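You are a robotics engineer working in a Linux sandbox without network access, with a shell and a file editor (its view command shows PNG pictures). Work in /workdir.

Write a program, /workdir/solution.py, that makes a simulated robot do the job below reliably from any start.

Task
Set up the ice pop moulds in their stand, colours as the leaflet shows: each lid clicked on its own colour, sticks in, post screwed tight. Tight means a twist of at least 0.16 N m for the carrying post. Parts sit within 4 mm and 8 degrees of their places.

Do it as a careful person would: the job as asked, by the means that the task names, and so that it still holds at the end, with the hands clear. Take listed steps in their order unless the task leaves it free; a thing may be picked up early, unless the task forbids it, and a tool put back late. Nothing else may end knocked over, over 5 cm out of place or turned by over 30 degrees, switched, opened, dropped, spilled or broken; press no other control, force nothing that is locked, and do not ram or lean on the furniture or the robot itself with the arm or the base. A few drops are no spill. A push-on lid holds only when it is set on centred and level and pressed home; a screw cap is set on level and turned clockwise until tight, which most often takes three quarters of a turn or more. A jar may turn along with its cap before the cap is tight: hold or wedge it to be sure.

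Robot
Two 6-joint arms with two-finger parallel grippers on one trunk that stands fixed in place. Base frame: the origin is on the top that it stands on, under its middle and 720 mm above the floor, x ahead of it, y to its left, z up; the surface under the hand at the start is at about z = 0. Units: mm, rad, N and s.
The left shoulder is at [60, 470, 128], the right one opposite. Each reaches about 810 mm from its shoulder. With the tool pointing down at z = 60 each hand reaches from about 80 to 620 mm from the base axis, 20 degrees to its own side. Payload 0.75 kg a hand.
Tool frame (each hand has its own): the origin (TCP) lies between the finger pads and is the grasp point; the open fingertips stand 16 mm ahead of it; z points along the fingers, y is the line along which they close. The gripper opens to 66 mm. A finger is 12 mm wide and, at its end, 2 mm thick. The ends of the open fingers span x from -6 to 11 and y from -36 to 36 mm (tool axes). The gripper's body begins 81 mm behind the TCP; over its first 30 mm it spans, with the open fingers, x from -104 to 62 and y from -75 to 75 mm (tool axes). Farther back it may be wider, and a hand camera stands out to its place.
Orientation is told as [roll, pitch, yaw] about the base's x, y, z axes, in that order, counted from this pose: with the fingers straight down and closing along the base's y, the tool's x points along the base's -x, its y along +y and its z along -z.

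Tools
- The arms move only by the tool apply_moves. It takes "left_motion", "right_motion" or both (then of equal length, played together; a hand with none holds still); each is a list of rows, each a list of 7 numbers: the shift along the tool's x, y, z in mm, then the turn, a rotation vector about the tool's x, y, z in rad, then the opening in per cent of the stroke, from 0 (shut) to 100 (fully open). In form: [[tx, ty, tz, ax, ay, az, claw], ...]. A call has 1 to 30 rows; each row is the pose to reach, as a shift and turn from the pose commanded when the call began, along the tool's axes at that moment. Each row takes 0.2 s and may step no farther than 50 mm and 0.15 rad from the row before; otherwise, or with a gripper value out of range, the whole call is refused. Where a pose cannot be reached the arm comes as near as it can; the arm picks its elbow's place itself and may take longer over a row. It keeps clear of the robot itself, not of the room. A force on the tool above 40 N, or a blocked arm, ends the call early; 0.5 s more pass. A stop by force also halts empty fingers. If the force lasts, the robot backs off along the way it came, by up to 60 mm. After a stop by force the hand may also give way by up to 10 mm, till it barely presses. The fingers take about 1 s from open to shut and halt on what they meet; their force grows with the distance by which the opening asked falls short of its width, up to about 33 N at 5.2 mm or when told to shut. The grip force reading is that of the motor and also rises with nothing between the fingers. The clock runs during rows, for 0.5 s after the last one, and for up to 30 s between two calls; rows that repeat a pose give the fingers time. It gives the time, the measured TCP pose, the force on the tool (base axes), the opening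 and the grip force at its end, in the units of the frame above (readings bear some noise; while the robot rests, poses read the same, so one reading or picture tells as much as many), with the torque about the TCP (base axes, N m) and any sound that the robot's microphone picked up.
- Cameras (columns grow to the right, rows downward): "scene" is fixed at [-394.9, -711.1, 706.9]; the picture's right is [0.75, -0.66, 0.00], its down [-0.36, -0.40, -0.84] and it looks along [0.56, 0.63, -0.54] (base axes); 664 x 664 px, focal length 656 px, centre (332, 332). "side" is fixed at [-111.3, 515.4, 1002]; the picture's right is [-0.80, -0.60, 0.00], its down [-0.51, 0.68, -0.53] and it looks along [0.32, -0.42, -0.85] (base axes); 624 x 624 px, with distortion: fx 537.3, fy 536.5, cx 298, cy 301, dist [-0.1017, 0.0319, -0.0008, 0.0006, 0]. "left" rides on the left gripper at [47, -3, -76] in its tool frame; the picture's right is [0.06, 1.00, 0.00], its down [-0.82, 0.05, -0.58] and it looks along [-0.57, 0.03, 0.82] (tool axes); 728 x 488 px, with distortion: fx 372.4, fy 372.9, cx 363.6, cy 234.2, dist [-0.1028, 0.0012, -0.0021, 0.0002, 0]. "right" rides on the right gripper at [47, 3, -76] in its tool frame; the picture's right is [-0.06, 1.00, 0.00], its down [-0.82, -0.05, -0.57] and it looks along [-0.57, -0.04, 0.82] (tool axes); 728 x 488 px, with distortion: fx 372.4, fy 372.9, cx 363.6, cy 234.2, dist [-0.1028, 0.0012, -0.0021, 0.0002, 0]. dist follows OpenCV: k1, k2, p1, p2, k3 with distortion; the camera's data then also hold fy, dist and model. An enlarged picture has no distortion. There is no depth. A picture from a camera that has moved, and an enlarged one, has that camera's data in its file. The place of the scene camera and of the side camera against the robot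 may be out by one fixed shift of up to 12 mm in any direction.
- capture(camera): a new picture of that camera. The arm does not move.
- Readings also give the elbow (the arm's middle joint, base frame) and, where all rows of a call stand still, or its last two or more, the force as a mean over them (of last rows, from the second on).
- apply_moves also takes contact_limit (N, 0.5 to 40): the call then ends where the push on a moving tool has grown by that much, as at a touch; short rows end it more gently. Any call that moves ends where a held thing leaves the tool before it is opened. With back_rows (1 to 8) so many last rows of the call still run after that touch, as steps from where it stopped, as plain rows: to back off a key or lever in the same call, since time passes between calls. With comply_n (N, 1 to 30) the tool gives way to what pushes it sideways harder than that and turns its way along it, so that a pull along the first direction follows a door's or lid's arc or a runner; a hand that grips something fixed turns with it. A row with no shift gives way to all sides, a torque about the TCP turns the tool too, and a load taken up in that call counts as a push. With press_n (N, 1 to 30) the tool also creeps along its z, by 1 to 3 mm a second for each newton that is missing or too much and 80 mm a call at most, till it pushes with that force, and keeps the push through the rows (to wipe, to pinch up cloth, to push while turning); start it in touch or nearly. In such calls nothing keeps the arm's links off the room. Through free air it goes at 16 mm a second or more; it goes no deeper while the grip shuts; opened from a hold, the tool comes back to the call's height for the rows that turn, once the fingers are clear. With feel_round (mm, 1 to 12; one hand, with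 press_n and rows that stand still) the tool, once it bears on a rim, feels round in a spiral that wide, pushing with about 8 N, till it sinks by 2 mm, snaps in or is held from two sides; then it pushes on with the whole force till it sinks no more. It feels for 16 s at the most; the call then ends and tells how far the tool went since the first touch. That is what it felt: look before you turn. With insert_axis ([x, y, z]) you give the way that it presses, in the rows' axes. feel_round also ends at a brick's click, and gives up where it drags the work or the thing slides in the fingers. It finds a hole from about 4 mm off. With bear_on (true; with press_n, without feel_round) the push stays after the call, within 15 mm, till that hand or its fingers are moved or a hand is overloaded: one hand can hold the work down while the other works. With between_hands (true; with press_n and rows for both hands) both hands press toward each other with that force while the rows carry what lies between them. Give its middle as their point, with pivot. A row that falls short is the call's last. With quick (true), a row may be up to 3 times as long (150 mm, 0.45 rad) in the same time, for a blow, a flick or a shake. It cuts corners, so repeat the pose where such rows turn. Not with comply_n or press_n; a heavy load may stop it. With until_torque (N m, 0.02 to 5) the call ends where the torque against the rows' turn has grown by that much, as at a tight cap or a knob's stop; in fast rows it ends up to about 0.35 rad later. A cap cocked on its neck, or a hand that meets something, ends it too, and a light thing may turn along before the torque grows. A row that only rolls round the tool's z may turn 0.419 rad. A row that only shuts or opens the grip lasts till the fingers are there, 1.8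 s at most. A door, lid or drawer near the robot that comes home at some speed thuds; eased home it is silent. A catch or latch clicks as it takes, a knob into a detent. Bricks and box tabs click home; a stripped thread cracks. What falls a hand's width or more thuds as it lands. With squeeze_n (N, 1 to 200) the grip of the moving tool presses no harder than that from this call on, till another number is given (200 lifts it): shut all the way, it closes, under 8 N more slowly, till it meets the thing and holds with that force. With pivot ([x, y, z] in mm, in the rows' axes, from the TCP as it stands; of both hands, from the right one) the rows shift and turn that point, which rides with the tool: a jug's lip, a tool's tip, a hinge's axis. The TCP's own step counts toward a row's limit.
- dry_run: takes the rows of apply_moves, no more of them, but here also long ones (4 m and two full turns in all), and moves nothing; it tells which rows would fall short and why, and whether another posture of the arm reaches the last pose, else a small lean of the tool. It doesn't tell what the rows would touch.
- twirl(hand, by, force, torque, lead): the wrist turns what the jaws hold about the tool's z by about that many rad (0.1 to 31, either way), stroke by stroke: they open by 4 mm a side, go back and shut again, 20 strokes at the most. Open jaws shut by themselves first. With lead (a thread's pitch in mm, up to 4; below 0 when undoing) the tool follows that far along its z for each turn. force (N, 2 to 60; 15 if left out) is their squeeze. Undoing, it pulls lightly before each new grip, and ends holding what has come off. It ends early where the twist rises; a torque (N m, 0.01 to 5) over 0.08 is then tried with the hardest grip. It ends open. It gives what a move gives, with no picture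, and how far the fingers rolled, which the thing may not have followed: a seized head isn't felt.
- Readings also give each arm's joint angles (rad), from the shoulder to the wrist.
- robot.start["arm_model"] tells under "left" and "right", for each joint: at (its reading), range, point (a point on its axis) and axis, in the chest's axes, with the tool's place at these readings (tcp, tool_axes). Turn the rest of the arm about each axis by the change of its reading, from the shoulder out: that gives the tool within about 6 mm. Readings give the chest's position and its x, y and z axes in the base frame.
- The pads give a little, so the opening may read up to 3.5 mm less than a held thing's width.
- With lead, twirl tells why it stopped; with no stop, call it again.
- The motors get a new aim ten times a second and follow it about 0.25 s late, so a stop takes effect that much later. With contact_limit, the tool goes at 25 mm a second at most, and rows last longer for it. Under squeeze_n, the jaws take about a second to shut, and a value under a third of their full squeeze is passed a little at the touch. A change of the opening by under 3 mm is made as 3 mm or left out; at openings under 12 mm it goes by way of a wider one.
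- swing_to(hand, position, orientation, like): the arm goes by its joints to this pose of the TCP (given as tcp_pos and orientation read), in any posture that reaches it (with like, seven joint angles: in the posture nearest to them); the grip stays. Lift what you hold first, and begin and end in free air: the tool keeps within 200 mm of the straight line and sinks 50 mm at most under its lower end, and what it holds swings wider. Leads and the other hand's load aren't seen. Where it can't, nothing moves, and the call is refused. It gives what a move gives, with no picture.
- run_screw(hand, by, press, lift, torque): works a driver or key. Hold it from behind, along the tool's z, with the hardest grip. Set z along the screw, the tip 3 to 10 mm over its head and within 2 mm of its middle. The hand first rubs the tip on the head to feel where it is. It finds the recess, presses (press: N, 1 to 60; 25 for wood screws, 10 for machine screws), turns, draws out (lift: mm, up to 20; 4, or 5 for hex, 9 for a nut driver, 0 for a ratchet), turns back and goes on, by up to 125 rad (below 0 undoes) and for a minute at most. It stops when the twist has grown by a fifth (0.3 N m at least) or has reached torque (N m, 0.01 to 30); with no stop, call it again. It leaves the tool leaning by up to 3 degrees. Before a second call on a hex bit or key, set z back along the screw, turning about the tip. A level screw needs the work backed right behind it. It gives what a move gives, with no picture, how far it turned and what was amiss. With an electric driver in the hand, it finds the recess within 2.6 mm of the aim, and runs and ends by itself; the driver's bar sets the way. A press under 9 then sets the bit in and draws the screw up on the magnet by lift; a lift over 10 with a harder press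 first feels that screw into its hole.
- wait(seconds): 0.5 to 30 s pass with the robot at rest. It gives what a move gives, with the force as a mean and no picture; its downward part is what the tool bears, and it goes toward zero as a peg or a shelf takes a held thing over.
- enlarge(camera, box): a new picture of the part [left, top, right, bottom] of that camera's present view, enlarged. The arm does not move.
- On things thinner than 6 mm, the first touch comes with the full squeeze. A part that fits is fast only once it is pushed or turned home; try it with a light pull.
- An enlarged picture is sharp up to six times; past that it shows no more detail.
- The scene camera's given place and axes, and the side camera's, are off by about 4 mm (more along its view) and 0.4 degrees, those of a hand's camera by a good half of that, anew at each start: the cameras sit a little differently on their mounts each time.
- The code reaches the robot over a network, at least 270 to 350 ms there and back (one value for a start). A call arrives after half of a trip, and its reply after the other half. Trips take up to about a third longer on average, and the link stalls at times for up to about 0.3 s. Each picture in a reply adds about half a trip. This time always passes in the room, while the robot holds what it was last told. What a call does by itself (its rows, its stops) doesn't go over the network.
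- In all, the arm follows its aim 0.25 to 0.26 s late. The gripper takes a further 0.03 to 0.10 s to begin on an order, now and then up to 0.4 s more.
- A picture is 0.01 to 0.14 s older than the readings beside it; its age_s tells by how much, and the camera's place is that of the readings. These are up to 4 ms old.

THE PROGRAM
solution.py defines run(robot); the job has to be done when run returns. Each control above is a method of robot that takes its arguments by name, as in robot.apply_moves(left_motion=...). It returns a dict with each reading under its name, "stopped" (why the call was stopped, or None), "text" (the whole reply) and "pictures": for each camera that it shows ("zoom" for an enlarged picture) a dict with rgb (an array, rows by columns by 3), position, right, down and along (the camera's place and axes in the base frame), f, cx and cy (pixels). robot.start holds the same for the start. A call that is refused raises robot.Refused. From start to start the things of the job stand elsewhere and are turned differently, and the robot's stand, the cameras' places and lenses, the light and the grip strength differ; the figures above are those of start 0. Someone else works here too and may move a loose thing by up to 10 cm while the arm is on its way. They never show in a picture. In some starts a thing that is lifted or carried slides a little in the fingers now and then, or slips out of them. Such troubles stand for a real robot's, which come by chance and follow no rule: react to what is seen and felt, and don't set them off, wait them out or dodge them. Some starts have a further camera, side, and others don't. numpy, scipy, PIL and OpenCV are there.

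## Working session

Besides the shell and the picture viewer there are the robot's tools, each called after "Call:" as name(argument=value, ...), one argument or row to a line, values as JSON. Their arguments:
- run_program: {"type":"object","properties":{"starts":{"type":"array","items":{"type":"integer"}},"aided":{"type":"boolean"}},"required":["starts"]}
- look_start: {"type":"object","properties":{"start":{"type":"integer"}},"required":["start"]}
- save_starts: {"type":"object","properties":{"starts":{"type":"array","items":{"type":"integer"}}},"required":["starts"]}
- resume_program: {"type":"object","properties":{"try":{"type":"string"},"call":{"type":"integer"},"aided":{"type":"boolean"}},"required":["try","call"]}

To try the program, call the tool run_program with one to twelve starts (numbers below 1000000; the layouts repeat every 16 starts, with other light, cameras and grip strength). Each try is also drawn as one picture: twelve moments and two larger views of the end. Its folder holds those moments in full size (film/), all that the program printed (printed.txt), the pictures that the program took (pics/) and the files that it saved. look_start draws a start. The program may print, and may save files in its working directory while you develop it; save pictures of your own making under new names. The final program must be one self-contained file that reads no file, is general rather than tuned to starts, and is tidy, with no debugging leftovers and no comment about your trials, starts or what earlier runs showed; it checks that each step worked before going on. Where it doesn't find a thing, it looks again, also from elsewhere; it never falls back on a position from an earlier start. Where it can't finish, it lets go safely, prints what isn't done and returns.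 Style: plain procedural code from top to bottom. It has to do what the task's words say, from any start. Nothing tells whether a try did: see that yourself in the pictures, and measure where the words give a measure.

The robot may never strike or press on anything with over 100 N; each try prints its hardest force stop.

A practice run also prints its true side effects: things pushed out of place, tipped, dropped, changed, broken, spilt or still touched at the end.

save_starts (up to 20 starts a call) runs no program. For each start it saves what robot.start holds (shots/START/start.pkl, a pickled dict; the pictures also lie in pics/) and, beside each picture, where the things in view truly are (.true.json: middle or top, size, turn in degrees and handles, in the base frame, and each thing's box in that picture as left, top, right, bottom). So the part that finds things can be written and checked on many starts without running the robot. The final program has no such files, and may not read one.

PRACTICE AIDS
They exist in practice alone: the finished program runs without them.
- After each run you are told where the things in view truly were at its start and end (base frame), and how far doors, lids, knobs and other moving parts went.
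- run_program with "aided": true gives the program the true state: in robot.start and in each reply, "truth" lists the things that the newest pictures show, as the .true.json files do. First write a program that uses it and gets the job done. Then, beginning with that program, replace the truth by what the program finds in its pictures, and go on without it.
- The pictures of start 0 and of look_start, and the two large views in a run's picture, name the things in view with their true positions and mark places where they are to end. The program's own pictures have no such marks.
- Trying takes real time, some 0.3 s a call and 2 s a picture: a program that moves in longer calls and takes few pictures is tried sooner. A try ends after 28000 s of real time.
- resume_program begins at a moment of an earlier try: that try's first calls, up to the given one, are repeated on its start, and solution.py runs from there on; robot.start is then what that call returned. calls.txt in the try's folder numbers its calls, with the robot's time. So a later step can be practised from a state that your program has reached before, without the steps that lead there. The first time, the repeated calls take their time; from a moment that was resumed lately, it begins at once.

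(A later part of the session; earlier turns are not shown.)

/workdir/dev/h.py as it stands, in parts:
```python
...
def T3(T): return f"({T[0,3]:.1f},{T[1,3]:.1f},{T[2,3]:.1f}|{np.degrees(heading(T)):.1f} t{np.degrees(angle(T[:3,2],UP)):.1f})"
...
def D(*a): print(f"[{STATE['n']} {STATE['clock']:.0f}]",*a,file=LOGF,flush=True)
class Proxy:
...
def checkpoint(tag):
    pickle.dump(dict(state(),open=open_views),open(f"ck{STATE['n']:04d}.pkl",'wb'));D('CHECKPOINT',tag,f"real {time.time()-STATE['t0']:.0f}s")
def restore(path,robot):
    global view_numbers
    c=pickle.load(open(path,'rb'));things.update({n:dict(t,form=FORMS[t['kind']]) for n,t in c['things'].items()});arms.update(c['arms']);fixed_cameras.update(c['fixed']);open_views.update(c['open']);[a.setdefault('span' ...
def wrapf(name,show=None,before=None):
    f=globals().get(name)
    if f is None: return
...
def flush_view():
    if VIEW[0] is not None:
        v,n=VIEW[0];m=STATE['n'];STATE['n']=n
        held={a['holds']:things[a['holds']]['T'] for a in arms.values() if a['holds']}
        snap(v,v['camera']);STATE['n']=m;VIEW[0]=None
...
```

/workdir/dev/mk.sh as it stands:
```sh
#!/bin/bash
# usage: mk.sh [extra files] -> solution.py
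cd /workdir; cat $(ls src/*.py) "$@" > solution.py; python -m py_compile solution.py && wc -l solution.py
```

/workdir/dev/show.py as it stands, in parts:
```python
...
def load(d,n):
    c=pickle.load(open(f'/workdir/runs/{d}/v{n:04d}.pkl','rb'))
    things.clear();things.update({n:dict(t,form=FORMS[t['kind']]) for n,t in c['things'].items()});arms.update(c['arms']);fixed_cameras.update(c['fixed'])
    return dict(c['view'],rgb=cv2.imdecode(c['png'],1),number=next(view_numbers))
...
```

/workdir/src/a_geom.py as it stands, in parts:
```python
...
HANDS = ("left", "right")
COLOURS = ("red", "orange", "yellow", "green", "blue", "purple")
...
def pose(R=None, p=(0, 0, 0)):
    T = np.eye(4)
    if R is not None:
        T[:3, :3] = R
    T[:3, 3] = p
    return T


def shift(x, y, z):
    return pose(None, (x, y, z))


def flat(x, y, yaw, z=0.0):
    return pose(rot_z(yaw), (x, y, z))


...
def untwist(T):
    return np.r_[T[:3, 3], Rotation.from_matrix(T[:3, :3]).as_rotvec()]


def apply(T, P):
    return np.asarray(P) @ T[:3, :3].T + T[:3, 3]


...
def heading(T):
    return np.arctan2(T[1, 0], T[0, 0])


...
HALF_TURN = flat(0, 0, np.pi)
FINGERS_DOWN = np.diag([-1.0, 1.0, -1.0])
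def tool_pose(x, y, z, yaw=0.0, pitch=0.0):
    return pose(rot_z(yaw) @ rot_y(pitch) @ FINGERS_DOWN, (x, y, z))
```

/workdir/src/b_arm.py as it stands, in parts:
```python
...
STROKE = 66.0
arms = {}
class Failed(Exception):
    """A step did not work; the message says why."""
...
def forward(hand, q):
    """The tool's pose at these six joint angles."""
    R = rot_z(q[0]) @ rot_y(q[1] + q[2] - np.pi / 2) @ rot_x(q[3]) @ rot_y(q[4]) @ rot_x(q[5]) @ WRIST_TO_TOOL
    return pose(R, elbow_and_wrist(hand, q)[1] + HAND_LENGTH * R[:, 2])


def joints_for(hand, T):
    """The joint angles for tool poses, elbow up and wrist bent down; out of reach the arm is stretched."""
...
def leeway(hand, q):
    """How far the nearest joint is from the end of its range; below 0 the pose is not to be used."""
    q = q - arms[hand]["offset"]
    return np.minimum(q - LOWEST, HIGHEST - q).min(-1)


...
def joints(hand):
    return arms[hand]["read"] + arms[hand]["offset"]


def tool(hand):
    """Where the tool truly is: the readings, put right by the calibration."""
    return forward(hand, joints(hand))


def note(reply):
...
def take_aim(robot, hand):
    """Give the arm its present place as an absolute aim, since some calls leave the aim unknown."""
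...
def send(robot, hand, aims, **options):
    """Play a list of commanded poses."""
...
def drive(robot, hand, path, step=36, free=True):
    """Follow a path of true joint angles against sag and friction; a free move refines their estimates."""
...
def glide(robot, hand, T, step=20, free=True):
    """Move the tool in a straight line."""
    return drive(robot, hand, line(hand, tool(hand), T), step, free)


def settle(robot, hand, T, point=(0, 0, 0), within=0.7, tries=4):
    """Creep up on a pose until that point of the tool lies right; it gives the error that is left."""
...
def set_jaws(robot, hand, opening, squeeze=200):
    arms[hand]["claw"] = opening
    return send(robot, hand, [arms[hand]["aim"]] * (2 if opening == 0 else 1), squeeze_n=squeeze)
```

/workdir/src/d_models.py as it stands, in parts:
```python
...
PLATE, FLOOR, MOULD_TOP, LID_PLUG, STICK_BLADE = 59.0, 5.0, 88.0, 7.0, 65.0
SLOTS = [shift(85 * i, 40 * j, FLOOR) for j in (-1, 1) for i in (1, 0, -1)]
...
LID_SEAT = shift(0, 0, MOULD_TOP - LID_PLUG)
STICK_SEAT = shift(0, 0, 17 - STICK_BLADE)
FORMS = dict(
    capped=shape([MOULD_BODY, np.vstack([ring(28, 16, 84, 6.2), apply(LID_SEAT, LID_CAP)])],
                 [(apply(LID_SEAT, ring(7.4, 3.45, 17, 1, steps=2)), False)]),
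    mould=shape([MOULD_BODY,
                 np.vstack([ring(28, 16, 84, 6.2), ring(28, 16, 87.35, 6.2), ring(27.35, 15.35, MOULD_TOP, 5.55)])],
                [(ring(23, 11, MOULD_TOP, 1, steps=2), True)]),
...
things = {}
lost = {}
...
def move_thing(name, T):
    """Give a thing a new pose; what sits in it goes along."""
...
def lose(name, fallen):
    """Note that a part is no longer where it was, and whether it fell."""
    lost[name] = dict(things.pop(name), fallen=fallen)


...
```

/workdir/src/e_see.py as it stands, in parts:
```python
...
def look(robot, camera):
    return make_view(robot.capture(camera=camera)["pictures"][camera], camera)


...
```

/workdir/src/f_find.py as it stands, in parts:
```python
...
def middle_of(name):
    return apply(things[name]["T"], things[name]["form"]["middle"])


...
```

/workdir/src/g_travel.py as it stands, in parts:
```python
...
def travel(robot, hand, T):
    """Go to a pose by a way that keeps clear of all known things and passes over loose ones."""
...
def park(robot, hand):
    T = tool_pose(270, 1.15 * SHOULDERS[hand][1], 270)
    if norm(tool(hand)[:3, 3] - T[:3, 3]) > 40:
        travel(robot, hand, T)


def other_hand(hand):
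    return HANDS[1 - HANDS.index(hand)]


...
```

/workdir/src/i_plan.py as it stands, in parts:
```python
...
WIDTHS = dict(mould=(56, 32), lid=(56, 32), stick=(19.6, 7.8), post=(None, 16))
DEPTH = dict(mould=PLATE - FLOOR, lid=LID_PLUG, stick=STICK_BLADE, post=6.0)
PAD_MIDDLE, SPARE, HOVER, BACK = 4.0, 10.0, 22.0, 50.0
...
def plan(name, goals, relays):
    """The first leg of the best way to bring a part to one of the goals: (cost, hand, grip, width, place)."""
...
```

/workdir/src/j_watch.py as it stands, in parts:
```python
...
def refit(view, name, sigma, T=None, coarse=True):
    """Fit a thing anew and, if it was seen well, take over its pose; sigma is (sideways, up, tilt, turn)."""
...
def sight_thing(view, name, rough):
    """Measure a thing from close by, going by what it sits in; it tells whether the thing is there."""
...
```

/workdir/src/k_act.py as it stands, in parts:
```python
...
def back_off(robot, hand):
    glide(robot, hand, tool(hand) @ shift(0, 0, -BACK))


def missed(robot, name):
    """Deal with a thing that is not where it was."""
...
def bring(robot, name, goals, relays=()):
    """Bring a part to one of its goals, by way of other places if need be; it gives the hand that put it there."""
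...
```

```bash
cd /workdir; ls runs/017_start0 | head -80; cat runs/017_start0/dev.txt | tail -50; cat runs/017_start0/printed.txt | tail -20; tail -20 runs/017_start0/calls.txt | cut -c1-250
```

```text
calls.txt
ck0094.pkl
ck0102.pkl
dev.txt
film
film.png
pics
printed.txt
s0075.jpg
s0077.jpg
s0085.jpg
s0087.jpg
s0094.jpg
s0100.jpg
s0102.jpg
s0104.jpg
s0106.jpg
s0108.jpg
s0110.jpg
s0112.jpg
solution.py
v0075.pkl
v0077.pkl
v0085.pkl
v0087.pkl
v0094.pkl
v0100.pkl
v0102.pkl
v0104.pkl
v0106.pkl
v0108.pkl
v0110.pkl
v0112.pkl
[85 242]     fit stand q0.96 n53 seen0.03 [ 0.1 -0.5 -1.8] [0.3 0.5 0.3]
[86 245]   settle [-0.6  0.6 -0.1] F [ 0.6  7.6 -1.4]
[87 245]     fit post q0.77 n113 seen0.56 [-0.1 -0.   0.2] [-0.2 -0.1 -0. ]
[87 245]   load True [-62.   -0.1  24.6] axis [ 55.6   0.1 -13.6]
[87 245]     fit stand q0.95 n73 seen0.04 [ 0.5 -0.2 -1.3] [-0.2  0.1  0.1]
[90 251]   settle [-0.5  0.   1.3] F [-1.5  5.6  0.9]
[91 253]   lower -1 -> 3.3 True F [-1.3 -1.9  0. ]
[91 253] let_go
[92 254]   jaws right 26.0 -> 25.8 0.0
[94 257]     fit stand q0.94 n222 seen0.19 [-0.9 -0.7 -0. ] [-0.6  0.5 -0.1]
[94 257]     fit post q0.79 n143 seen0.70 [-0.2  0.  -0.1] [-0.1  0.2  0. ]
[94 257] CHECKPOINT brought post real 37s
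[100 278]     fit stand q0.99 n239 seen0.25 [1.5 2.2 0.1] [ 0.6 -0.7 -0.3]
[100 278]     fit post q0.87 n109 seen0.76 [1.  1.  2.5] [-0.4  0.5 -0. ]
[100 278] (0.4,-0.1,67.4|-60.0 t0.9)
[102 282]     fit stand q0.99 n239 seen0.19 [-0.7 -0.5  0.3] [ 0.6 -0.7  0. ]
[102 282]     fit post q0.84 n157 seen0.80 [-0.2  0.4  1.2] [ 0.1 -0.  -0. ]
[102 282] (0.9,0.1,68.6|-60.0 t0.8)
[102 282]   settle [ 0.  -0.4 -0.4] F [ 0.8 -0.5 -1.6]
[102 282] CHECKPOINT knob real 47s
[103 328]   !! twirl the force on the tool changed by as much as was asked; the commanded pose is now the measured one {'fingers rolled': 2.635, 'strokes': 3}
[103 328]   text ['stopped: the force on the tool changed by as much as was asked; the commanded pose is now the measured one', 'fingers rolled: 2.635', 'strokes: 3']
[103 328] [-0.31, -0.21, -0.01] [-4.3, 9.9, -7.6] (273.9,68.5,225.0|-56.8 t179.8) 66.0 [-1.09  0.34  1.11  0.04  1.69  3.06]
[104 328]     fit stand q0.98 n240 seen0.28 [-0.2 -1.6 -0.3] [ 0.   0.9 -0. ]
[104 328]     fit post q0.79 n103 seen0.75 [-1.3 -2.4  0.6] [ 1.8 -0.6 -0. ]
[104 328] (274.5,67.8,-0.3|89.5 t0.9) (0.6,0.7,69.2|-60.0 t1.4)
[105 334]   !! twirl the jaws are shut, and hold nothing {'fingers rolled': 0.0, 'strokes': 0}
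[105 334]   text ['fingers rolled: 0.0', 'strokes: 0', 'stopped: the jaws are shut, and hold nothing']
[105 334] [-0.15, -0.05, -0.07] [0.1, 0.5, -1.6] (273.8,69.0,227.0|-56.8 t179.7) 0.0 [-1.09  0.34  1.11  0.04  1.7   3.06]
[106 334]     fit stand q0.96 n218 seen0.21 [ 1.  -0.1 -0.3] [ 0.4  1.  -0. ]
[106 334]     fit post q0.89 n85 seen0.55 [ 0.1 -0.3  1. ] [-1.2 -0.5  0.1]
[106 334] (274.4,68.1,-0.2|89.4 t1.1) (-1.1,0.1,70.2|-59.9 t0.5)
[107 338]   !! twirl the jaws are shut, and hold nothing {'fingers rolled': 0.0, 'strokes': 0}
[107 338]   text ['fingers rolled: 0.0', 'strokes: 0', 'stopped: the jaws are shut, and hold nothing']
[107 338] [-0.17, 0.0, -0.03] [1.3, -0.1, -0.7] (273.7,68.9,227.4|-56.8 t179.7) 0.0 [-1.09  0.34  1.11  0.04  1.7   3.06]
[108 338]     fit stand q0.98 n223 seen0.21 [ 1.  -1.6  0.6] [0.6 0.7 0.2]
[108 338]     fit post q0.92 n88 seen0.55 [ 0.5  1.2 -0.4] [-0.3  0.3  0. ]
[108 338] (274.7,67.2,0.6|89.6 t0.9) (-0.2,-0.1,69.9|-59.8 t0.2)
[109 342]   !! twirl the jaws are shut, and hold nothing {'fingers rolled': 0.0, 'strokes': 0}
[109 342]   text ['fingers rolled: 0.0', 'strokes: 0', 'stopped: the jaws are shut, and hold nothing']
[109 342] [-0.12, 0.0, -0.02] [1.3, -0.8, -0.3] (273.3,68.9,227.6|-56.8 t179.7) 0.0 [-1.09  0.34  1.11  0.04  1.7   3.06]
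[110 342]     fit stand q0.99 n226 seen0.21 [ 0.3 -0.5  0.6] [0.5 0.6 0. ]
[110 342]     fit post q0.92 n88 seen0.55 [ 0.2 -0.  -0.3] [0.1 0.1 0.1]
[110 342] (274.4,67.1,0.6|89.6 t0.8) (-0.2,-0.2,69.6|-59.7 t0.1)
[111 345]   !! twirl the jaws are shut, and hold nothing {'fingers rolled': 0.0, 'strokes': 0}
[111 345]   text ['fingers rolled: 0.0', 'strokes: 0', 'stopped: the jaws are shut, and hold nothing']
[111 345] [-0.07, -0.01, 0.02] [0.8, -1.3, -1.5] (273.2,68.9,227.8|-56.8 t179.7) 0.0 [-1.09  0.34  1.11  0.04  1.7   3.06]
[112 345]     fit stand q0.99 n226 seen0.21 [ 0.5 -0.5  0.5] [ 0.5  0.6 -0. ]
[112 345]     fit post q0.92 n89 seen0.56 [-0.   0.1 -0. ] [-0.  -0.   0.1]
[112 345] (274.3,67.2,0.5|89.6 t0.8) (-0.1,-0.2,69.5|-59.6 t0.1)
93 256.7 s apply_moves
94 257.1 s capture
95 262.6 s apply_moves
96 267.1 s apply_moves
97 270.4 s apply_moves
98 275.0 s apply_moves
99 277.5 s apply_moves
100 277.9 s capture
101 281.6 s apply_moves
102 281.9 s capture
103 328.4 s twirl
104 328.9 s capture
105 334.2 s twirl
106 334.5 s capture
107 337.9 s twirl
108 338.2 s capture
109 341.5 s twirl
110 342.0 s capture
111 345.3 s twirl
112 345.7 s capture
```

View /workdir/start0/pics/000_side.png

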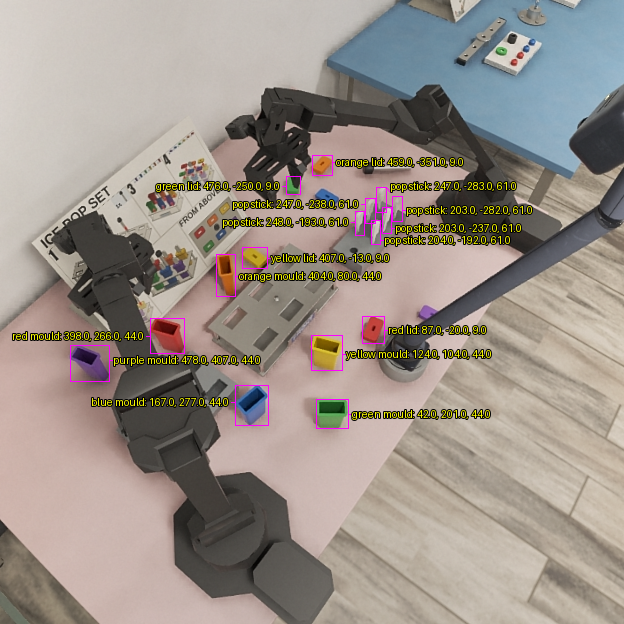

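```bash
cd /workdir; cat > dev/exp9.py <<'EOF'
def run(robot):
    robot=Proxy(robot)
    restore('/workdir/runs/017_start0/ck0102.pkl',robot);STATE['fits']=0
    hand='left';arm=arms[hand]
    def rep(tag,r): D(tag,'q6 %.3f'%arm['read'][5],T3(tool(hand)),'w',arm['width'],'F',r[hand+'_ft_force'],'M',r[hand+'_torque'])
    def see():
        v=look(robot,hand);a=sight_thing(v,'stand',True);b=refit(v,'post',(.5,3,.01,.01));D('   see',a,b,T3(things['stand']['T']),T3(inv(things['stand']['T'])@things['post']['T']));flush_view()
    see()
    for stroke in range(3):
        q=joints(hand);q[5]=-2.5;r=drive(robot,hand,[q]);rep('back',r)
        see()
        p=things['post']['T'][:3,3];T=tool(hand);T=tool_pose(p[0],p[1],p[2]+105+16,heading(T@pose(FINGERS_DOWN)))
        settle(robot,hand,T)
        r=set_jaws(robot,hand,0);rep('shut',r)
        stop=False
        for k in range(10):
            aims=[arm['aim']@flat(0,0,0.1*(j+1)) for j in range(5)]
            rows=[untwist(inv(arm['aim'])@T).tolist()+[0] for T in aims]
            r=note(robot.apply_moves(left_motion=rows,press_n=5,until_torque=0.2));rep('roll',r)
            take_aim(robot,hand)
            if r['stopped']: stop=True;break
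        r=set_jaws(robot,hand,44);rep('open',r);see()
        if stop: break
EOF
dev/mk.sh dev/h.py dev/exp9.py
```

```text
1869 solution.py
```

Call:
resume_program(
  try="017_start0",
  call=102,
)

```text
start 0: the program ran to its end; ended at 445 s after 89 calls; force stops 0; side effects: none; picture: runs/018_start0/film.png
truly, at the start (base frame, mm): red mould middle [398.0, 266.0, 44.0], turned -159.0 degrees; pop stick middle [248.0, -193.0, 61.0], turned -90.0 degrees; orange mould middle [404.0, 80.0, 44.0], turned 138.0 degrees; pop stick middle [247.0, -238.0, 61.0], turned -90.0 degrees; yellow mould middle [124.0, 104.0, 44.0], turned 21.0 degrees; pop stick middle [247.0, -283.0, 61.0], turned -90.0 degrees; green mould middle [42.0, 201.0, 44.0], turned -144.0 degrees; pop stick middle [204.0, -192.0, 61.0], turned -90.0 degrees; blue mould middle [167.0, 277.0, 44.0], turned -99.0 degrees; pop stick middle [203.0, -237.0, 61.0], turned -90.0 degrees; purple mould middle [478.0, 407.0, 44.0], turned -164.0 degrees; pop stick middle [203.0, -282.0, 61.0], turned -90.0 degrees; red lid middle [87.0, -20.0, 9.0], turned -76.0 degrees; orange lid middle [459.0, -351.0, 9.0], turned -86.0 degrees; yellow lid middle [407.0, -13.0, 9.0], turned 176.0 degrees; green lid middle [476.0, -250.0, 9.0], turned -59.0 degrees
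truly, at the end (base frame, mm): red mould middle [398.0, 266.0, 44.0], turned -159.0 degrees; pop stick middle [248.0, -193.0, 61.0], turned -90.0 degrees; orange mould middle [404.0, 80.0, 44.0], turned 138.0 degrees; pop stick middle [247.0, -238.0, 61.0], turned -90.0 degrees; yellow mould middle [124.0, 104.0, 44.0], turned 21.0 degrees; pop stick middle [247.0, -283.0, 61.0], turned -90.0 degrees; green mould middle [42.0, 201.0, 44.0], turned -144.0 degrees; pop stick middle [204.0, -192.0, 61.0], turned -90.0 degrees; blue mould middle [167.0, 277.0, 44.0], turned -99.0 degrees; pop stick middle [203.0, -237.0, 61.0], turned -90.0 degrees; purple mould middle [478.0, 407.0, 44.0], turned -164.0 degrees; pop stick middle [203.0, -282.0, 61.0], turned -90.0 degrees; red lid middle [87.0, -20.0, 9.0], turned -76.0 degrees; orange lid middle [459.0, -351.0, 9.0], turned -86.0 degrees; yellow lid middle [407.0, -13.0, 9.0], turned 176.0 degrees; green lid middle [476.0, -250.0, 9.0], turned -59.0 degrees
```

```bash
cd /workdir; cat runs/018_start0/dev.txt | cut -c1-200; cat runs/018_start0/printed.txt | tail
```

```text
[103 0]    see True True (275.6,69.4,0.3|89.5 t1.0) (1.0,0.1,68.6|-60.0 t0.9)
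[106 294] back q6 -2.492 (274.8,68.9,190.5|-98.8 t179.5) w 44.1 F [1.3, -1.6, 0.2] M [-0.17, -0.01, -0.03]
[107 294]    see True True (274.7,67.4,0.6|89.5 t0.6) (0.2,0.1,67.4|-59.9 t0.3)
[109 299]   settle [ 0.   0.3 -0.5] F [ 0.1  0.7 -2.6]
[110 300]   jaws left 0 -> 30.6 33.4
[110 300] shut q6 -2.492 (275.3,67.8,188.9|-98.6 t179.8) w 30.6 F [-1.6, 3.0, 0.3] M [-0.32, -0.2, 0.0]
[111 302] roll q6 -2.001 (275.3,67.6,188.5|-126.8 t179.4) w 30.6 F [4.4, -7.6, 8.8] M [0.17, 0.45, 0.06]
[113 306] roll q6 -1.507 (275.5,67.6,188.5|-155.1 t179.0) w 30.6 F [3.2, -7.2, 9.7] M [0.54, 0.23, 0.06]
[115 308] roll q6 -1.014 (275.5,67.5,188.4|176.6 t178.7) w 30.6 F [3.4, -7.1, 10.2] M [0.49, 0.15, 0.03]
[117 311] roll q6 -0.523 (275.5,67.5,188.1|148.5 t178.1) w 30.6 F [3.8, -7.3, 11.3] M [0.3, 0.44, 0.09]
[119 314] roll q6 -0.033 (275.3,67.4,187.5|120.4 t177.7) w 30.6 F [5.1, -8.1, 11.0] M [0.35, 0.42, 0.08]
[121 317] roll q6 0.460 (275.1,67.3,187.2|92.2 t177.2) w 30.6 F [4.8, -10.1, 12.6] M [0.42, 0.53, 0.09]
[123 320] roll q6 0.951 (274.8,67.5,186.9|64.0 t176.7) w 30.6 F [1.8, -3.4, 6.7] M [0.07, 0.36, 0.11]
[125 323] roll q6 1.445 (274.6,67.8,186.5|35.8 t176.3) w 30.9 F [2.7, -3.9, 7.0] M [0.42, 0.45, 0.09]
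[127 326] roll q6 1.943 (274.5,68.0,186.1|7.4 t175.7) w 31.2 F [2.5, -5.0, 8.2] M [0.53, 0.22, 0.05]
[129 329] roll q6 2.434 (274.5,68.2,185.8|-20.7 t175.3) w 30.9 F [2.6, -3.8, 6.9] M [0.36, 0.3, 0.04]
[131 332]   jaws left 44 -> 43.8 0.0
[131 332] open q6 2.437 (274.5,68.3,185.8|-20.9 t175.2) w 43.8 F [3.2, -6.3, 1.8] M [0.14, 0.15, 0.05]
[132 332]    see True True (275.2,67.5,0.2|89.5 t0.5) (0.1,-0.2,67.0|-59.8 t0.3)
[136 351] back q6 -2.494 (274.6,68.2,187.1|-98.7 t175.1) w 43.8 F [0.3, 1.4, -1.8] M [-0.02, 0.13, -0.03]
[137 351]    see True True (274.9,67.4,0.6|89.5 t0.6) (0.1,-0.0,66.8|-59.8 t0.2)
[139 356]   settle [0.1 0.4 0.6] F [ 3.5 -1.8  0.8]
[140 357]   jaws left 0 -> 30.9 32.6
[140 357] shut q6 -2.493 (275.2,67.4,189.0|-98.7 t179.8) w 30.9 F [3.5, -4.5, 2.0] M [0.26, 0.25, 0.04]
[141 359] roll q6 -2.004 (275.1,67.4,188.7|-126.7 t179.1) w 30.9 F [0.6, -2.1, 6.0] M [-0.03, 0.2, 0.08]
[143 362] roll q6 -1.513 (275.2,67.6,188.5|-154.8 t178.7) w 30.9 F [3.4, -5.6, 9.3] M [0.35, 0.47, 0.05]
[145 365] roll q6 -1.022 (275.2,67.7,188.3|177.0 t178.5) w 30.9 F [5.8, -10.6, 14.5] M [0.69, 0.38, 0.08]
[147 368] roll q6 -0.526 (275.1,67.7,188.2|148.7 t177.6) w 30.9 F [-0.4, 0.8, 5.6] M [-0.09, -0.02, 0.05]
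[149 371] roll q6 -0.037 (275.0,67.6,187.7|120.6 t177.0) w 30.9 F [2.9, -7.0, 9.4] M [0.3, 0.38, 0.08]
[151 374] roll q6 0.454 (274.8,67.9,187.2|92.5 t176.4) w 30.9 F [3.2, -6.3, 10.7] M [0.32, 0.54, 0.1]
[153 377] roll q6 0.948 (274.6,68.0,186.8|64.3 t176.1) w 31.2 F [1.4, 0.1, 5.1] M [-0.06, 0.53, 0.11]
[155 380] roll q6 1.441 (274.7,68.0,186.4|36.1 t175.6) w 31.2 F [0.6, 0.6, 5.0] M [0.02, 0.3, 0.11]
[157 383] roll q6 1.932 (274.7,68.2,186.2|8.0 t175.2) w 31.2 F [1.5, -3.8, 6.1] M [0.49, 0.18, 0.05]
[159 386] roll q6 2.425 (274.6,68.5,185.9|-20.3 t174.8) w 30.9 F [2.8, -7.8, 11.1] M [0.57, 0.12, 0.08]
[161 389]   jaws left 44 -> 44.1 0.0
[161 389] open q6 2.427 (274.6,68.6,186.1|-20.4 t174.8) w 44.1 F [-2.5, 4.5, -3.7] M [-0.18, -0.03, -0.01]
[162 389]    see True True (275.1,68.2,0.5|89.5 t0.5) (-0.2,-0.1,65.7|-59.7 t0.3)
[166 408] back q6 -2.491 (274.4,68.8,187.2|-98.9 t174.9) w 44.1 F [-0.7, 0.2, -1.0] M [0.05, 0.14, 0.0]
[167 408]    see True True (274.6,67.2,0.8|89.5 t0.5) (0.2,0.2,65.4|-59.6 t0.3)
[168 411]   settle [0.3 0.3 0.6] F [-4.4  6.7 -6.2]
[169 413]   jaws left 0 -> 30.6 32.7
[169 413] shut q6 -2.492 (275.3,67.2,187.9|-98.8 t179.8) w 30.6 F [-1.0, 1.7, 0.9] M [0.07, 0.05, 0.03]
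[170 415] roll q6 -1.998 (275.2,67.2,187.6|-127.0 t179.5) w 30.6 F [4.4, -8.3, 9.6] M [0.37, 0.29, 0.06]
[172 418] roll q6 -1.508 (275.3,67.3,187.4|-155.1 t179.1) w 30.6 F [4.8, -8.5, 12.1] M [0.41, 0.51, 0.07]
[174 420] roll q6 -1.019 (275.2,67.3,187.1|176.9 t178.8) w 30.9 F [3.8, -6.9, 9.8] M [0.27, 0.41, 0.08]
[176 424] roll q6 -0.526 (275.2,67.4,186.9|148.7 t178.4) w 30.6 F [4.3, -7.2, 10.6] M [0.43, 0.15, 0.05]
[178 427] roll q6 -0.034 (275.2,67.6,186.5|120.5 t178.0) w 30.6 F [5.0, -9.5, 13.5] M [0.3, 0.39, 0.11]
[180 430] roll q6 0.456 (275.2,67.7,186.1|92.4 t177.6) w 30.6 F [4.8, -8.7, 12.5] M [0.31, 0.53, 0.09]
[182 433] roll q6 0.948 (275.1,67.7,185.7|64.3 t177.1) w 30.9 F [2.5, -6.1, 9.4] M [0.34, 0.55, 0.06]
[184 436] roll q6 1.437 (275.2,68.0,185.3|36.4 t176.6) w 31.2 F [1.5, -1.4, 5.5] M [0.17, 0.48, 0.08]
[186 439] roll q6 1.927 (275.3,68.2,185.1|8.4 t175.9) w 31.2 F [1.4, -2.1, 5.5] M [0.35, 0.41, 0.05]
[188 442] roll q6 2.423 (275.3,68.0,184.9|-20.0 t175.3) w 31.2 F [0.9, -4.3, 6.3] M [0.34, 0.15, 0.09]
[190 444]   jaws left 44 -> 44.1 0.0
[190 444] open q6 2.426 (275.4,68.0,184.9|-20.1 t175.3) w 44.1 F [-0.3, 1.3, -0.8] M [0.01, 0.1, 0.0]
[191 444]    see True True (275.5,67.7,0.2|89.5 t0.4) (0.4,0.9,65.0|-59.6 t1.0)
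```

```bash
cd /workdir; python - <<'EOF'
import re
s=open('dev/h.py').read()
s=s.replace("c=pickle.load(open(path,'rb'));things.update","c=pickle.load(open(path,'rb'))\n    if 'open' not in c: c['open']=pickle.load(open(base,'rb'))['open']\n    lost.update({n:dict(t,form=FORMS[t['kind']]) for n,t in c['lost'].items()});things.update").replace("def restore(path,robot):","def restore(path,robot,base=None):")
open('dev/h.py','w').write(s)
EOF
cat > dev/exp9.py <<'EOF'
def run(robot):
    robot=Proxy(robot)
    restore('/workdir/runs/018_start0/v0191.pkl',robot,'/workdir/runs/017_start0/ck0102.pkl');STATE['fits']=0
    hand='left';arm=arms[hand]
    def rep(tag,r): D(tag,'q6 %.3f'%arm['read'][5],T3(tool(hand)),'w',arm['width'],'F',r[hand+'_ft_force'],'M',r[hand+'_torque'])
    def see():
        v=look(robot,hand);a=sight_thing(v,'stand',True);b=refit(v,'post',(.5,3,.01,.01));D('   see',a,b,T3(things['stand']['T']),T3(inv(things['stand']['T'])@things['post']['T']));flush_view()
    def roll(by,n,**o):
        rows=[[0,0,0,0,0,by*(j+1)/n,100*arm['claw']/STROKE] for j in range(n)]
        r=note(robot.apply_moves(left_motion=rows,**o));arm['aim']=arm['aim']@flat(0,0,by);return r
    for stroke in range(12):
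        r=roll(-2.5-arm['read'][5],14);rep('back',r)
        see()
        p=things['post']['T'][:3,3];T=tool(hand);T=tool_pose(p[0],p[1],p[2]+105+16,heading(T@pose(FINGERS_DOWN)))
        glide(robot,hand,T);settle(robot,hand,T)
        r=set_jaws(robot,hand,0);rep('shut',r)
        r=roll(5.0,30,press_n=5,until_torque=0.2);rep('roll',r)
        take_aim(robot,hand)
        stop=r['stopped']
        r=set_jaws(robot,hand,44);rep('open',r)
        if stop: see();break
EOF
dev/mk.sh dev/h.py dev/exp9.py
```

```text
1869 solution.py
```

Call:
resume_program(
  try="018_start0",
  call=191,
)

```text
start 0: the program ran to its end; ended at 463 s after 8 calls; force stops 0; side effects: none; picture: runs/019_start0/film.png
truly, at the start (base frame, mm): red mould middle [398.0, 266.0, 44.0], turned -159.0 degrees; pop stick middle [248.0, -193.0, 61.0], turned -90.0 degrees; orange mould middle [404.0, 80.0, 44.0], turned 138.0 degrees; pop stick middle [247.0, -238.0, 61.0], turned -90.0 degrees; yellow mould middle [124.0, 104.0, 44.0], turned 21.0 degrees; pop stick middle [247.0, -283.0, 61.0], turned -90.0 degrees; green mould middle [42.0, 201.0, 44.0], turned -144.0 degrees; pop stick middle [204.0, -192.0, 61.0], turned -90.0 degrees; blue mould middle [167.0, 277.0, 44.0], turned -99.0 degrees; pop stick middle [203.0, -237.0, 61.0], turned -90.0 degrees; purple mould middle [478.0, 407.0, 44.0], turned -164.0 degrees; pop stick middle [203.0, -282.0, 61.0], turned -90.0 degrees; red lid middle [87.0, -20.0, 9.0], turned -76.0 degrees; orange lid middle [459.0, -351.0, 9.0], turned -86.0 degrees; yellow lid middle [407.0, -13.0, 9.0], turned 176.0 degrees; green lid middle [476.0, -250.0, 9.0], turned -59.0 degrees
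truly, at the end (base frame, mm): red mould middle [398.0, 266.0, 44.0], turned -159.0 degrees; pop stick middle [248.0, -193.0, 61.0], turned -90.0 degrees; orange mould middle [404.0, 80.0, 44.0], turned 138.0 degrees; pop stick middle [247.0, -238.0, 61.0], turned -90.0 degrees; yellow mould middle [124.0, 104.0, 44.0], turned 21.0 degrees; pop stick middle [247.0, -283.0, 61.0], turned -90.0 degrees; green mould middle [42.0, 201.0, 44.0], turned -144.0 degrees; pop stick middle [204.0, -192.0, 61.0], turned -90.0 degrees; blue mould middle [167.0, 277.0, 44.0], turned -99.0 degrees; pop stick middle [203.0, -237.0, 61.0], turned -90.0 degrees; purple mould middle [478.0, 407.0, 44.0], turned -164.0 degrees; pop stick middle [203.0, -282.0, 61.0], turned -90.0 degrees; red lid middle [87.0, -20.0, 9.0], turned -76.0 degrees; orange lid middle [459.0, -351.0, 9.0], turned -86.0 degrees; yellow lid middle [407.0, -13.0, 9.0], turned 176.0 degrees; green lid middle [476.0, -250.0, 9.0], turned -59.0 degrees
```

```bash
cd /workdir; cat runs/019_start0/dev.txt | grep -v -e jaws -e settle | cut -c1-200; cat runs/019_start0/printed.txt | tail
```

```text
[192 448] back q6 -2.488 (275.6,68.0,184.9|-98.9 t175.2) w 44.1 F [2.0, -3.7, 1.0] M [0.31, 0.04, -0.01]
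[193 448]    see True True (274.9,67.3,0.5|89.2 t0.5) (0.1,0.1,64.6|-59.5 t0.2)
[195 454] shut q6 -2.493 (275.3,67.3,185.5|-98.7 t179.8) w 30.6 F [-3.2, 6.2, -0.8] M [-0.2, -0.08, -0.01]
[196 460]   !! apply_moves stopped in row 26 (left hand): the torque grew by the amount asked; the commanded pose is now the measured one {'stopped in row 26 (left hand)': 'the torque grew by the amou
[196 460] roll q6 1.581 (275.4,67.9,183.8|28.0 t178.4) w 30.6 F [-2.3, 4.6, 0.0] M [-0.09, -0.17, -0.37]
[198 462] open q6 1.579 (275.4,67.8,184.0|28.1 t178.5) w 43.5 F [-2.3, 4.4, -4.5] M [-0.17, -0.03, 0.02]
[199 462]    see True True (275.7,68.4,0.3|89.5 t0.1) (0.1,-0.7,64.1|-59.4 t0.3)
```

```bash
cd /workdir; cat > dev/exp9.py <<'EOF'
def run(robot):
    robot=Proxy(robot)
    restore('/workdir/runs/019_start0/v0199.pkl',robot,'/workdir/runs/017_start0/ck0102.pkl');STATE['fits']=0
    hand='left';arm=arms[hand]
    def rep(tag,r): D(tag,'q6 %.3f'%arm['read'][5],'aim %.3f'%joints_for(hand,arm['aim'])[5],'z %.1f'%tool(hand)[2,3],'w',arm['width'],'F',r[hand+'_ft_force'],'M',r[hand+'_torque'][2])
    def see():
        v=look(robot,hand);a=sight_thing(v,'stand',True);b=refit(v,'post',(.5,3,.01,.01));D('   see',a,b,T3(things['stand']['T']),T3(inv(things['stand']['T'])@things['post']['T']));flush_view()
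    def roll(by,n,still=0,**o):
        rows=[[0,0,0,0,0,by*min(j+1,n)/n,100*arm['claw']/STROKE] for j in range(n+still)]
        r=note(robot.apply_moves(left_motion=rows,**o));arm['aim']=arm['aim']@flat(0,0,by);return r
    r=set_jaws(robot,hand,0);rep('shut',r)
    for k in range(30):
        r=roll(0.02,1,3);rep('fwd',r)
        if r['left_torque'][2]>0.55: break
    see()
    for k in range(24):
        r=roll(-0.02,1,3);rep('rev',r)
    see()
    r=set_jaws(robot,hand,44);rep('open',r)
EOF
dev/mk.sh dev/h.py dev/exp9.py
```

```text
1867 solution.py
```

Call:
resume_program(
  try="019_start0",
  call=199,
)

```text
start 0: the program ran to its end; ended at 519 s after 34 calls; force stops 0; side effects: none; picture: runs/020_start0/film.png
truly, at the start (base frame, mm): red mould middle [398.0, 266.0, 44.0], turned -159.0 degrees; pop stick middle [248.0, -193.0, 61.0], turned -90.0 degrees; orange mould middle [404.0, 80.0, 44.0], turned 138.0 degrees; pop stick middle [247.0, -238.0, 61.0], turned -90.0 degrees; yellow mould middle [124.0, 104.0, 44.0], turned 21.0 degrees; pop stick middle [247.0, -283.0, 61.0], turned -90.0 degrees; green mould middle [42.0, 201.0, 44.0], turned -144.0 degrees; pop stick middle [204.0, -192.0, 61.0], turned -90.0 degrees; blue mould middle [167.0, 277.0, 44.0], turned -99.0 degrees; pop stick middle [203.0, -237.0, 61.0], turned -90.0 degrees; purple mould middle [478.0, 407.0, 44.0], turned -164.0 degrees; pop stick middle [203.0, -282.0, 61.0], turned -90.0 degrees; red lid middle [87.0, -20.0, 9.0], turned -76.0 degrees; orange lid middle [459.0, -351.0, 9.0], turned -86.0 degrees; yellow lid middle [407.0, -13.0, 9.0], turned 176.0 degrees; green lid middle [476.0, -250.0, 9.0], turned -59.0 degrees
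truly, at the end (base frame, mm): red mould middle [398.0, 266.0, 44.0], turned -159.0 degrees; pop stick middle [248.0, -193.0, 61.0], turned -90.0 degrees; orange mould middle [404.0, 80.0, 44.0], turned 138.0 degrees; pop stick middle [247.0, -238.0, 61.0], turned -90.0 degrees; yellow mould middle [124.0, 104.0, 44.0], turned 21.0 degrees; pop stick middle [247.0, -283.0, 61.0], turned -90.0 degrees; green mould middle [42.0, 201.0, 44.0], turned -144.0 degrees; pop stick middle [204.0, -192.0, 61.0], turned -90.0 degrees; blue mould middle [167.0, 277.0, 44.0], turned -99.0 degrees; pop stick middle [203.0, -237.0, 61.0], turned -90.0 degrees; purple mould middle [478.0, 407.0, 44.0], turned -164.0 degrees; pop stick middle [203.0, -282.0, 61.0], turned -90.0 degrees; red lid middle [87.0, -20.0, 9.0], turned -76.0 degrees; orange lid middle [459.0, -351.0, 9.0], turned -86.0 degrees; yellow lid middle [407.0, -13.0, 9.0], turned 176.0 degrees; green lid middle [476.0, -250.0, 9.0], turned -59.0 degrees
```

```bash
cd /workdir; cat runs/020_start0/dev.txt | grep -v -e jaws -e settle | cut -c1-200; cat runs/020_start0/printed.txt | tail
```

```text
[200 464] shut q6 1.579 aim 1.583 z 184.0 w 30.6 F [2.6, -6.2, 3.5] M -0.01
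[201 466] fwd q6 1.581 aim 1.603 z 184.0 w 30.6 F [2.1, -3.8, 0.6] M 0.41
[202 468] fwd q6 1.598 aim 1.623 z 184.0 w 30.6 F [-1.2, -1.7, 0.3] M 0.38
[203 469] fwd q6 1.619 aim 1.643 z 184.1 w 30.6 F [4.4, -8.9, 5.7] M 0.37
[204 471] fwd q6 1.635 aim 1.663 z 184.1 w 30.6 F [4.1, -9.8, 6.1] M 0.45
[205 473] fwd q6 1.652 aim 1.683 z 184.1 w 30.6 F [0.8, -2.2, 0.5] M 0.49
[206 474] fwd q6 1.674 aim 1.703 z 184.1 w 30.6 F [-0.5, -2.7, 0.6] M 0.57
[207 474]    see True True (275.5,67.9,0.2|89.5 t0.3) (0.3,-0.4,63.7|-59.5 t0.1)
[208 477] rev q6 1.677 aim 1.683 z 184.1 w 30.6 F [1.7, -3.9, 1.4] M 0.15
[209 479] rev q6 1.676 aim 1.663 z 184.1 w 30.6 F [3.4, -5.6, 2.9] M -0.13
[210 481] rev q6 1.665 aim 1.643 z 184.1 w 30.6 F [3.5, -4.5, 1.6] M -0.23
[211 482] rev q6 1.641 aim 1.623 z 184.0 w 30.6 F [2.6, -4.2, 1.4] M -0.31
[212 484] rev q6 1.629 aim 1.603 z 184.1 w 30.6 F [-1.3, 4.0, -0.8] M -0.38
[213 486] rev q6 1.612 aim 1.583 z 184.0 w 30.6 F [1.4, -1.1, 0.6] M -0.37
[214 488] rev q6 1.585 aim 1.563 z 184.0 w 30.6 F [0.5, -1.5, 0.7] M -0.37
[215 489] rev q6 1.567 aim 1.543 z 184.0 w 30.6 F [-0.1, -2.2, -0.2] M -0.37
[216 491] rev q6 1.550 aim 1.523 z 184.0 w 30.6 F [0.0, -1.9, 0.4] M -0.34
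[217 492] rev q6 1.528 aim 1.503 z 184.1 w 30.6 F [2.2, -3.2, 0.7] M -0.37
[218 494] rev q6 1.511 aim 1.483 z 184.1 w 30.6 F [0.0, -1.4, 0.5] M -0.33
[219 496] rev q6 1.485 aim 1.463 z 184.1 w 30.6 F [1.0, -1.8, 1.2] M -0.33
[220 498] rev q6 1.466 aim 1.443 z 184.1 w 30.6 F [0.6, -2.6, 1.4] M -0.32
[221 499] rev q6 1.441 aim 1.423 z 184.1 w 30.6 F [-1.3, 4.6, 0.6] M -0.3
[222 501] rev q6 1.423 aim 1.403 z 184.1 w 30.6 F [5.7, -9.4, 4.8] M -0.22
[223 503] rev q6 1.402 aim 1.383 z 184.1 w 30.6 F [5.5, -8.6, 5.3] M -0.24
[224 504] rev q6 1.374 aim 1.363 z 184.1 w 30.6 F [-0.8, 3.5, -0.2] M -0.21
[225 506] rev q6 1.354 aim 1.343 z 184.1 w 30.6 F [2.6, -4.0, 0.6] M -0.23
[226 508] rev q6 1.339 aim 1.323 z 184.1 w 30.6 F [6.0, -9.2, 5.4] M -0.24
[227 510] rev q6 1.317 aim 1.303 z 184.1 w 30.6 F [-1.1, 2.9, -0.9] M -0.18
[228 511] rev q6 1.294 aim 1.283 z 184.1 w 30.6 F [0.1, 1.9, 0.1] M -0.16
[229 513] rev q6 1.274 aim 1.263 z 184.1 w 30.6 F [1.0, -1.6, 0.7] M -0.15
[230 515] rev q6 1.247 aim 1.243 z 184.1 w 30.6 F [2.8, -4.1, 1.0] M -0.15
[231 516] rev q6 1.231 aim 1.223 z 184.1 w 30.6 F [2.5, -4.6, 1.6] M -0.12
[232 516]    see True True (275.5,68.6,0.4|89.4 t0.4) (0.6,-0.1,63.9|-59.5 t0.2)
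[233 519] open q6 1.231 aim 1.223 z 184.1 w 43.5 F [0.0, -0.1, -0.8] M -0.03
```

```bash
cd /workdir; cat dev/t12.py | head -50; cat dev/lib.py | head -40; cat dev/show.py
```

```text
exec(open('/workdir/dev/lib.py').read())
def gd(G): return f"{'xy'[int(abs(G[1,1])>.5)]} tilt{np.degrees(np.arctan2(G[2,0],-G[2,2])):.0f}"
for s in [int(a) for a in sys.argv[1:]]:
    th,A,ov,fc=pickle.load(open(f'dev/world{s}.pkl','rb'));things.clear();things.update(th);arms.update(A);open_views.update(ov)
    print('==',s,T3(things['stand']['T']))
    def do(n,goals,relays):
        o=n+' '+T3(things[n]['T'])
        for k in range(4):
            t0=time.time()
            try: c,h,G,w,pl=plan(n,goals,relays)
            except Failed as e: print(o,e);return False
            o+=f" | {c:.1f} {h} {gd(G)} {pl[0] or T3(pl[1])} {time.time()-t0:.1f}s"
            things[n]['host']=pl[0];move_thing(n,seat_pose(pl))
            if any(pl is g for g in goals): break
        print(o);return True
    do('post',[('stand',flat(0,0,y,PLATE+4)) for y in np.radians(np.arange(0,360,15))],[]);move_thing('post',things['stand']['T']@shift(0,0,PLATE))
    both=lambda h,T:[(h,T),(h,T@HALF_TURN)]
    for k in (2,5,1,4,0,3):
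        do(COLOURS[k]+' mould',both('stand',SLOTS[k]),[p for j in range(6) if j!=k and things[COLOURS[j]+' mould']['host'] is None for p in both('stand',SLOTS[j])])
    for k in (0,3,1,4,2,5): do(COLOURS[k]+' lid',both(COLOURS[k]+' mould',shift(0,0,81)),[])
    free=[COLOURS[k]+' lid' for k in (0,3,1,4,2,5)]
    for j in range(6):
        l=free.pop(0);do(f'stick {j+1}',both(l,shift(0,0,-48)),[p for m in free for p in both(m,shift(0,0,-48))])
import glob,pickle,sys,json,time
exec(''.join(open(f).read() for f in sorted(glob.glob('/workdir/src/*.py'))))
sys.path.insert(0,'/workdir/dev');from u import sheet
np.set_printoptions(precision=2,suppress=True,linewidth=170)
def draw(view,form,T,im=None,col=(255,0,255),screens=(),most=300,r=14):
    im=view['rgb'].astype(np.uint8).copy() if im is None else im
    e=outline(view,form,T,screens,most)
    if len(e['X']):
        for u in pixels(view,apply(T,e['X'])): cv2.circle(im,(int(u[0]*16),int(u[1]*16)),r,col,-1,cv2.LINE_AA,4)
    return im
def drawall(view):
    im=view['rgb'].astype(np.uint8).copy()
    for n,t in things.items():
        if n!='robot': draw(view,t['form'],t['T'],im,(255,0,255) if t['colour'] not in('purple','red') else (0,255,255),screens_for(view,[n]),120 if t['kind'] in('lid','mould','stick') else 300,12)
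    return im
def truth(s):
    o={};st=[]
    for c in('scene','side','left','right'):
        t=json.load(open(f'/workdir/shots/{s%16}/pics/000_{c}.true.json'))
        for x in (t if isinstance(t,list) else t['things']):
            if 'stick' in x['name']:
                if x['centre'] not in [y['centre'] for y in st]: st.append(x)
            else: o[x['name']]=x
    return o,st
def T3(T): return f"({T[0,3]:.1f},{T[1,3]:.1f},{T[2,3]:.1f}|{np.degrees(heading(T)):.1f} t{np.degrees(angle(T[:3,2],UP)):.1f})"
# usage: show.py run_dir:n,n,... [..] [-c cols] [-s scale] [-k x0,y0,x1,y1]  -> v/a.png (annotated if there, else drawn from the pickle)
exec(open('/workdir/dev/lib.py').read())
import os
def load(d,n):
    c=pickle.load(open(f'/workdir/runs/{d}/v{n:04d}.pkl','rb'))
    things.clear();things.update({n:dict(t,form=FORMS[t['kind']]) for n,t in c['things'].items()});arms.update(c['arms']);fixed_cameras.update(c['fixed'])
    return dict(c['view'],rgb=cv2.imdecode(c['png'],1),number=next(view_numbers))
if __name__=='__main__' and sys.argv[0].endswith('show.py'):
    a=sys.argv[1:];opt={'-c':'3','-s':'1','-k':None,'-r':'0'}
    for k in list(opt):
        if k in a: i=a.index(k);opt[k]=a[i+1];del a[i:i+2]
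    ims=[]
    for x in a:
        d,ns=x.split(':');have=sorted(int(f[-8:-4]) for f in glob.glob(f'/workdir/runs/{d}/v*.pkl'))
        for n in ns.split(','):
            sel=[h for h in have if int(n.split('-')[0])<=h<=int(n.split('-')[-1])] if n[0]!='l' else have[-int(n[1:]):]
            for n in sel:
                f=f'/workdir/runs/{d}/s{n:04d}.jpg'
                im=load(d,n)['rgb'] if opt['-r']=='1' else cv2.imread(f)[...,::-1] if os.path.exists(f) else drawall(load(d,n))
                if opt['-k']: x0,y0,x1,y1=map(int,opt['-k'].split(','));im=im[y0:y1,x0:x1]
                im=cv2.resize(im,None,fx=float(opt['-s']),fy=float(opt['-s']),interpolation=cv2.INTER_AREA if float(opt['-s'])<1 else cv2.INTER_CUBIC)
                cv2.putText(im,str(n),(3,14),0,0.5,(0,0,255),1,cv2.LINE_AA);ims.append(im)
    sheet(ims,min(int(opt['-c']),len(ims)),'/workdir/v/a.png')
```

```bash
cd /workdir; python - <<'EOF'
s=open('src/i_plan.py').read()
s=s.replace("stick=STICK_BLADE, post=6.0)","stick=STICK_BLADE, post=3.0)")
open('src/i_plan.py','w').write(s)
EOF
cat > src/l_job.py <<'EOF'
# ---------------------------------------------------------------- screwing the post on

TIGHT, KNOB_GRIP, KNOB_OPENING = 0.16, 121.0, 44.0
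POST_SET_ON, POST_HOME = PLATE + 9, PLATE + 5
STROKE_BEGIN, STROKE_TURN = -2.0, 3.6


def on_knob(hand, height=0.0):
    """The tool's pose at that height over the post's knob, with the wrist rolled back for a stroke."""
    q = joints_for(hand, tool_pose(*apply(things["post"]["T"], (0, 0, KNOB_GRIP + height))))
    q[5] = STROKE_BEGIN + arms[hand]["offset"][5]
    return forward(hand, q)


def roll(robot, hand, by, count, **options):
    """Roll the wrist in so many rows; it gives the reply and the torque against a clockwise turn."""
    arm = arms[hand]
    rows = [[0, 0, 0, 0, 0, by * min(k / count, 1), 100 * arm["claw"] / STROKE] for k in range(1, min(count + 4, 31))]
    reply = note(robot.apply_moves(**{hand + "_motion": rows}, **options))
    arm["aim"] = arm["aim"] @ flat(0, 0, by)
    if reply["stopped"] or options:
        take_aim(robot, hand)
    return reply, reply[hand + "_torque"][2]


def sight_post(robot, hand):
    """Measure the stand and the post on it from above; it gives the height of the post's foot."""
    view = look(robot, hand)
    if not sight_thing(view, "stand", True):
        raise missed(robot, "stand")
    stand = things["stand"]["T"]
    if not refit(view, "post", (0.5, 3, 0.01, 0.01)):
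        lose("post", True)
        raise Failed("the post does not stand on its stud")
    height = apply(inv(stand), things["post"]["T"][:3, 3])[2]
    move_thing("post", stand @ shift(0, 0, np.clip(height, POST_HOME - 1, POST_SET_ON + 1)))
    return height


def tighten(robot, hand):
    """Bear on the knob and turn it in small steps; it tells whether the twist came well over what is asked."""
    send(robot, hand, [shift(0, 0, -1.5) @ arms[hand]["aim"]])
    return any(roll(robot, hand, 0.04, 1)[1] > 2 * TIGHT + 0.01 for _ in range(15))


def screw_post(robot):
    """Turn the post clockwise by its knob, stroke by stroke, until it is tight."""
    hand = max(HANDS, key=lambda hand: leeway(hand, joints_for(hand, on_knob(hand, 25))))
    arm = arms[hand]
    park(robot, other_hand(hand))
    arm["claw"] = KNOB_OPENING
    travel(robot, hand, on_knob(hand, 35))
    sight_post(robot, hand)
    tight, turned = False, 0.0
    while not tight and turned < 36:
        glide(robot, hand, on_knob(hand))
        sight_post(robot, hand)
        settle(robot, hand, on_knob(hand))
        set_jaws(robot, hand, 0)
        begin = arm["read"][5]
        if 26 < arm["width"] < 34 and roll(robot, hand, STROKE_TURN, 30, press_n=6, until_torque=0.11)[0]["stopped"]:
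            tight = tighten(robot, hand)
        turned += max(arm["read"][5] - begin, 1.0)
        set_jaws(robot, hand, KNOB_OPENING)
        if not tight:
            roll(robot, hand, STROKE_BEGIN - arm["read"][5], 12)
    back_off(robot, hand)
    if not tight or sight_post(robot, hand) > (POST_SET_ON + POST_HOME) / 2 + 1:
        raise Failed("the post did not screw home")


# ---------------------------------------------------------------- the job

def both_ways(host, T):
    return [(host, T), (host, T @ HALF_TURN)]


def easiest(tasks):
    """The first of the tasks (name, goals, relays) that can be done in one go, else the cheapest."""
    best, least = tasks[0], np.inf
    for task in tasks:
        try:
            cost = plan(*task)[0]
        except Failed:
            continue
        if cost < least:
            best, least = task, cost
        if cost < 2.2:
            break
    return best


def fit_post(robot):
    bring(robot, "post", [("stand", flat(0, 0, yaw, POST_SET_ON)) for yaw in np.radians(np.arange(0, 360, 15))])
    screw_post(robot)


def fit_moulds(robot, order):
    todo = [order[k] for k in (2, 5, 1, 4, 0, 3)]
    while todo:
        slots = {c: both_ways("stand", SLOTS[order.index(c)]) for c in todo}
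        task = easiest([(c + " mould", slots[c], [p for d in todo if d != c for p in slots[d]]) for c in todo])
        bring(robot, *task)
        todo.remove(things[task[0]]["colour"])


def fit_lids(robot, order):
    todo = list(order)
    while todo:
        task = easiest([(c + " lid", both_ways(c + " mould", LID_SEAT), []) for c in todo])
        bring(robot, *task)
        todo.remove(things[task[0]]["colour"])


def fit_sticks(robot):
    lids = sorted((c + " lid" for c in COLOURS), key=lambda lid: -norm(middle_of(lid) - middle_of("block")))
    todo = ["stick %d" % (k + 1) for k in range(6)]
    while todo:
        goals = both_ways(lids.pop(0), STICK_SEAT)
        task = easiest([(stick, goals, [p for lid in lids for p in both_ways(lid, STICK_SEAT)]) for stick in todo])
        bring(robot, *task)
        todo.remove(task[0])


EOF
cat >> dev/h.py <<'EOF'
wrapf('roll',lambda o,r,h,by,*a,**k:D('  roll',round(by,2),'q6 %.2f'%arms[h]['read'][5],'M',o[1]))
wrapf('sight_post',lambda o,r,h:D('  post height %.1f'%o,T3(things['stand']['T'])))
wrapf('screw_post',lambda o,r:(flush_view(),checkpoint('screwed')))
EOF
cat > dev/exp9.py <<'EOF'
def run(robot):
    robot=Proxy(robot)
    restore('/workdir/runs/013_start0/ck0070.pkl',robot);STATE['fits']=1
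    order=STATE['extra']['order'] if 'order' in STATE['extra'] else list(COLOURS)
    D(order)
    try:
        fit_post(robot);fit_moulds(robot,order)
    finally: flush_view()
EOF
dev/mk.sh dev/h.py dev/exp9.py
```

```text
1983 solution.py
```

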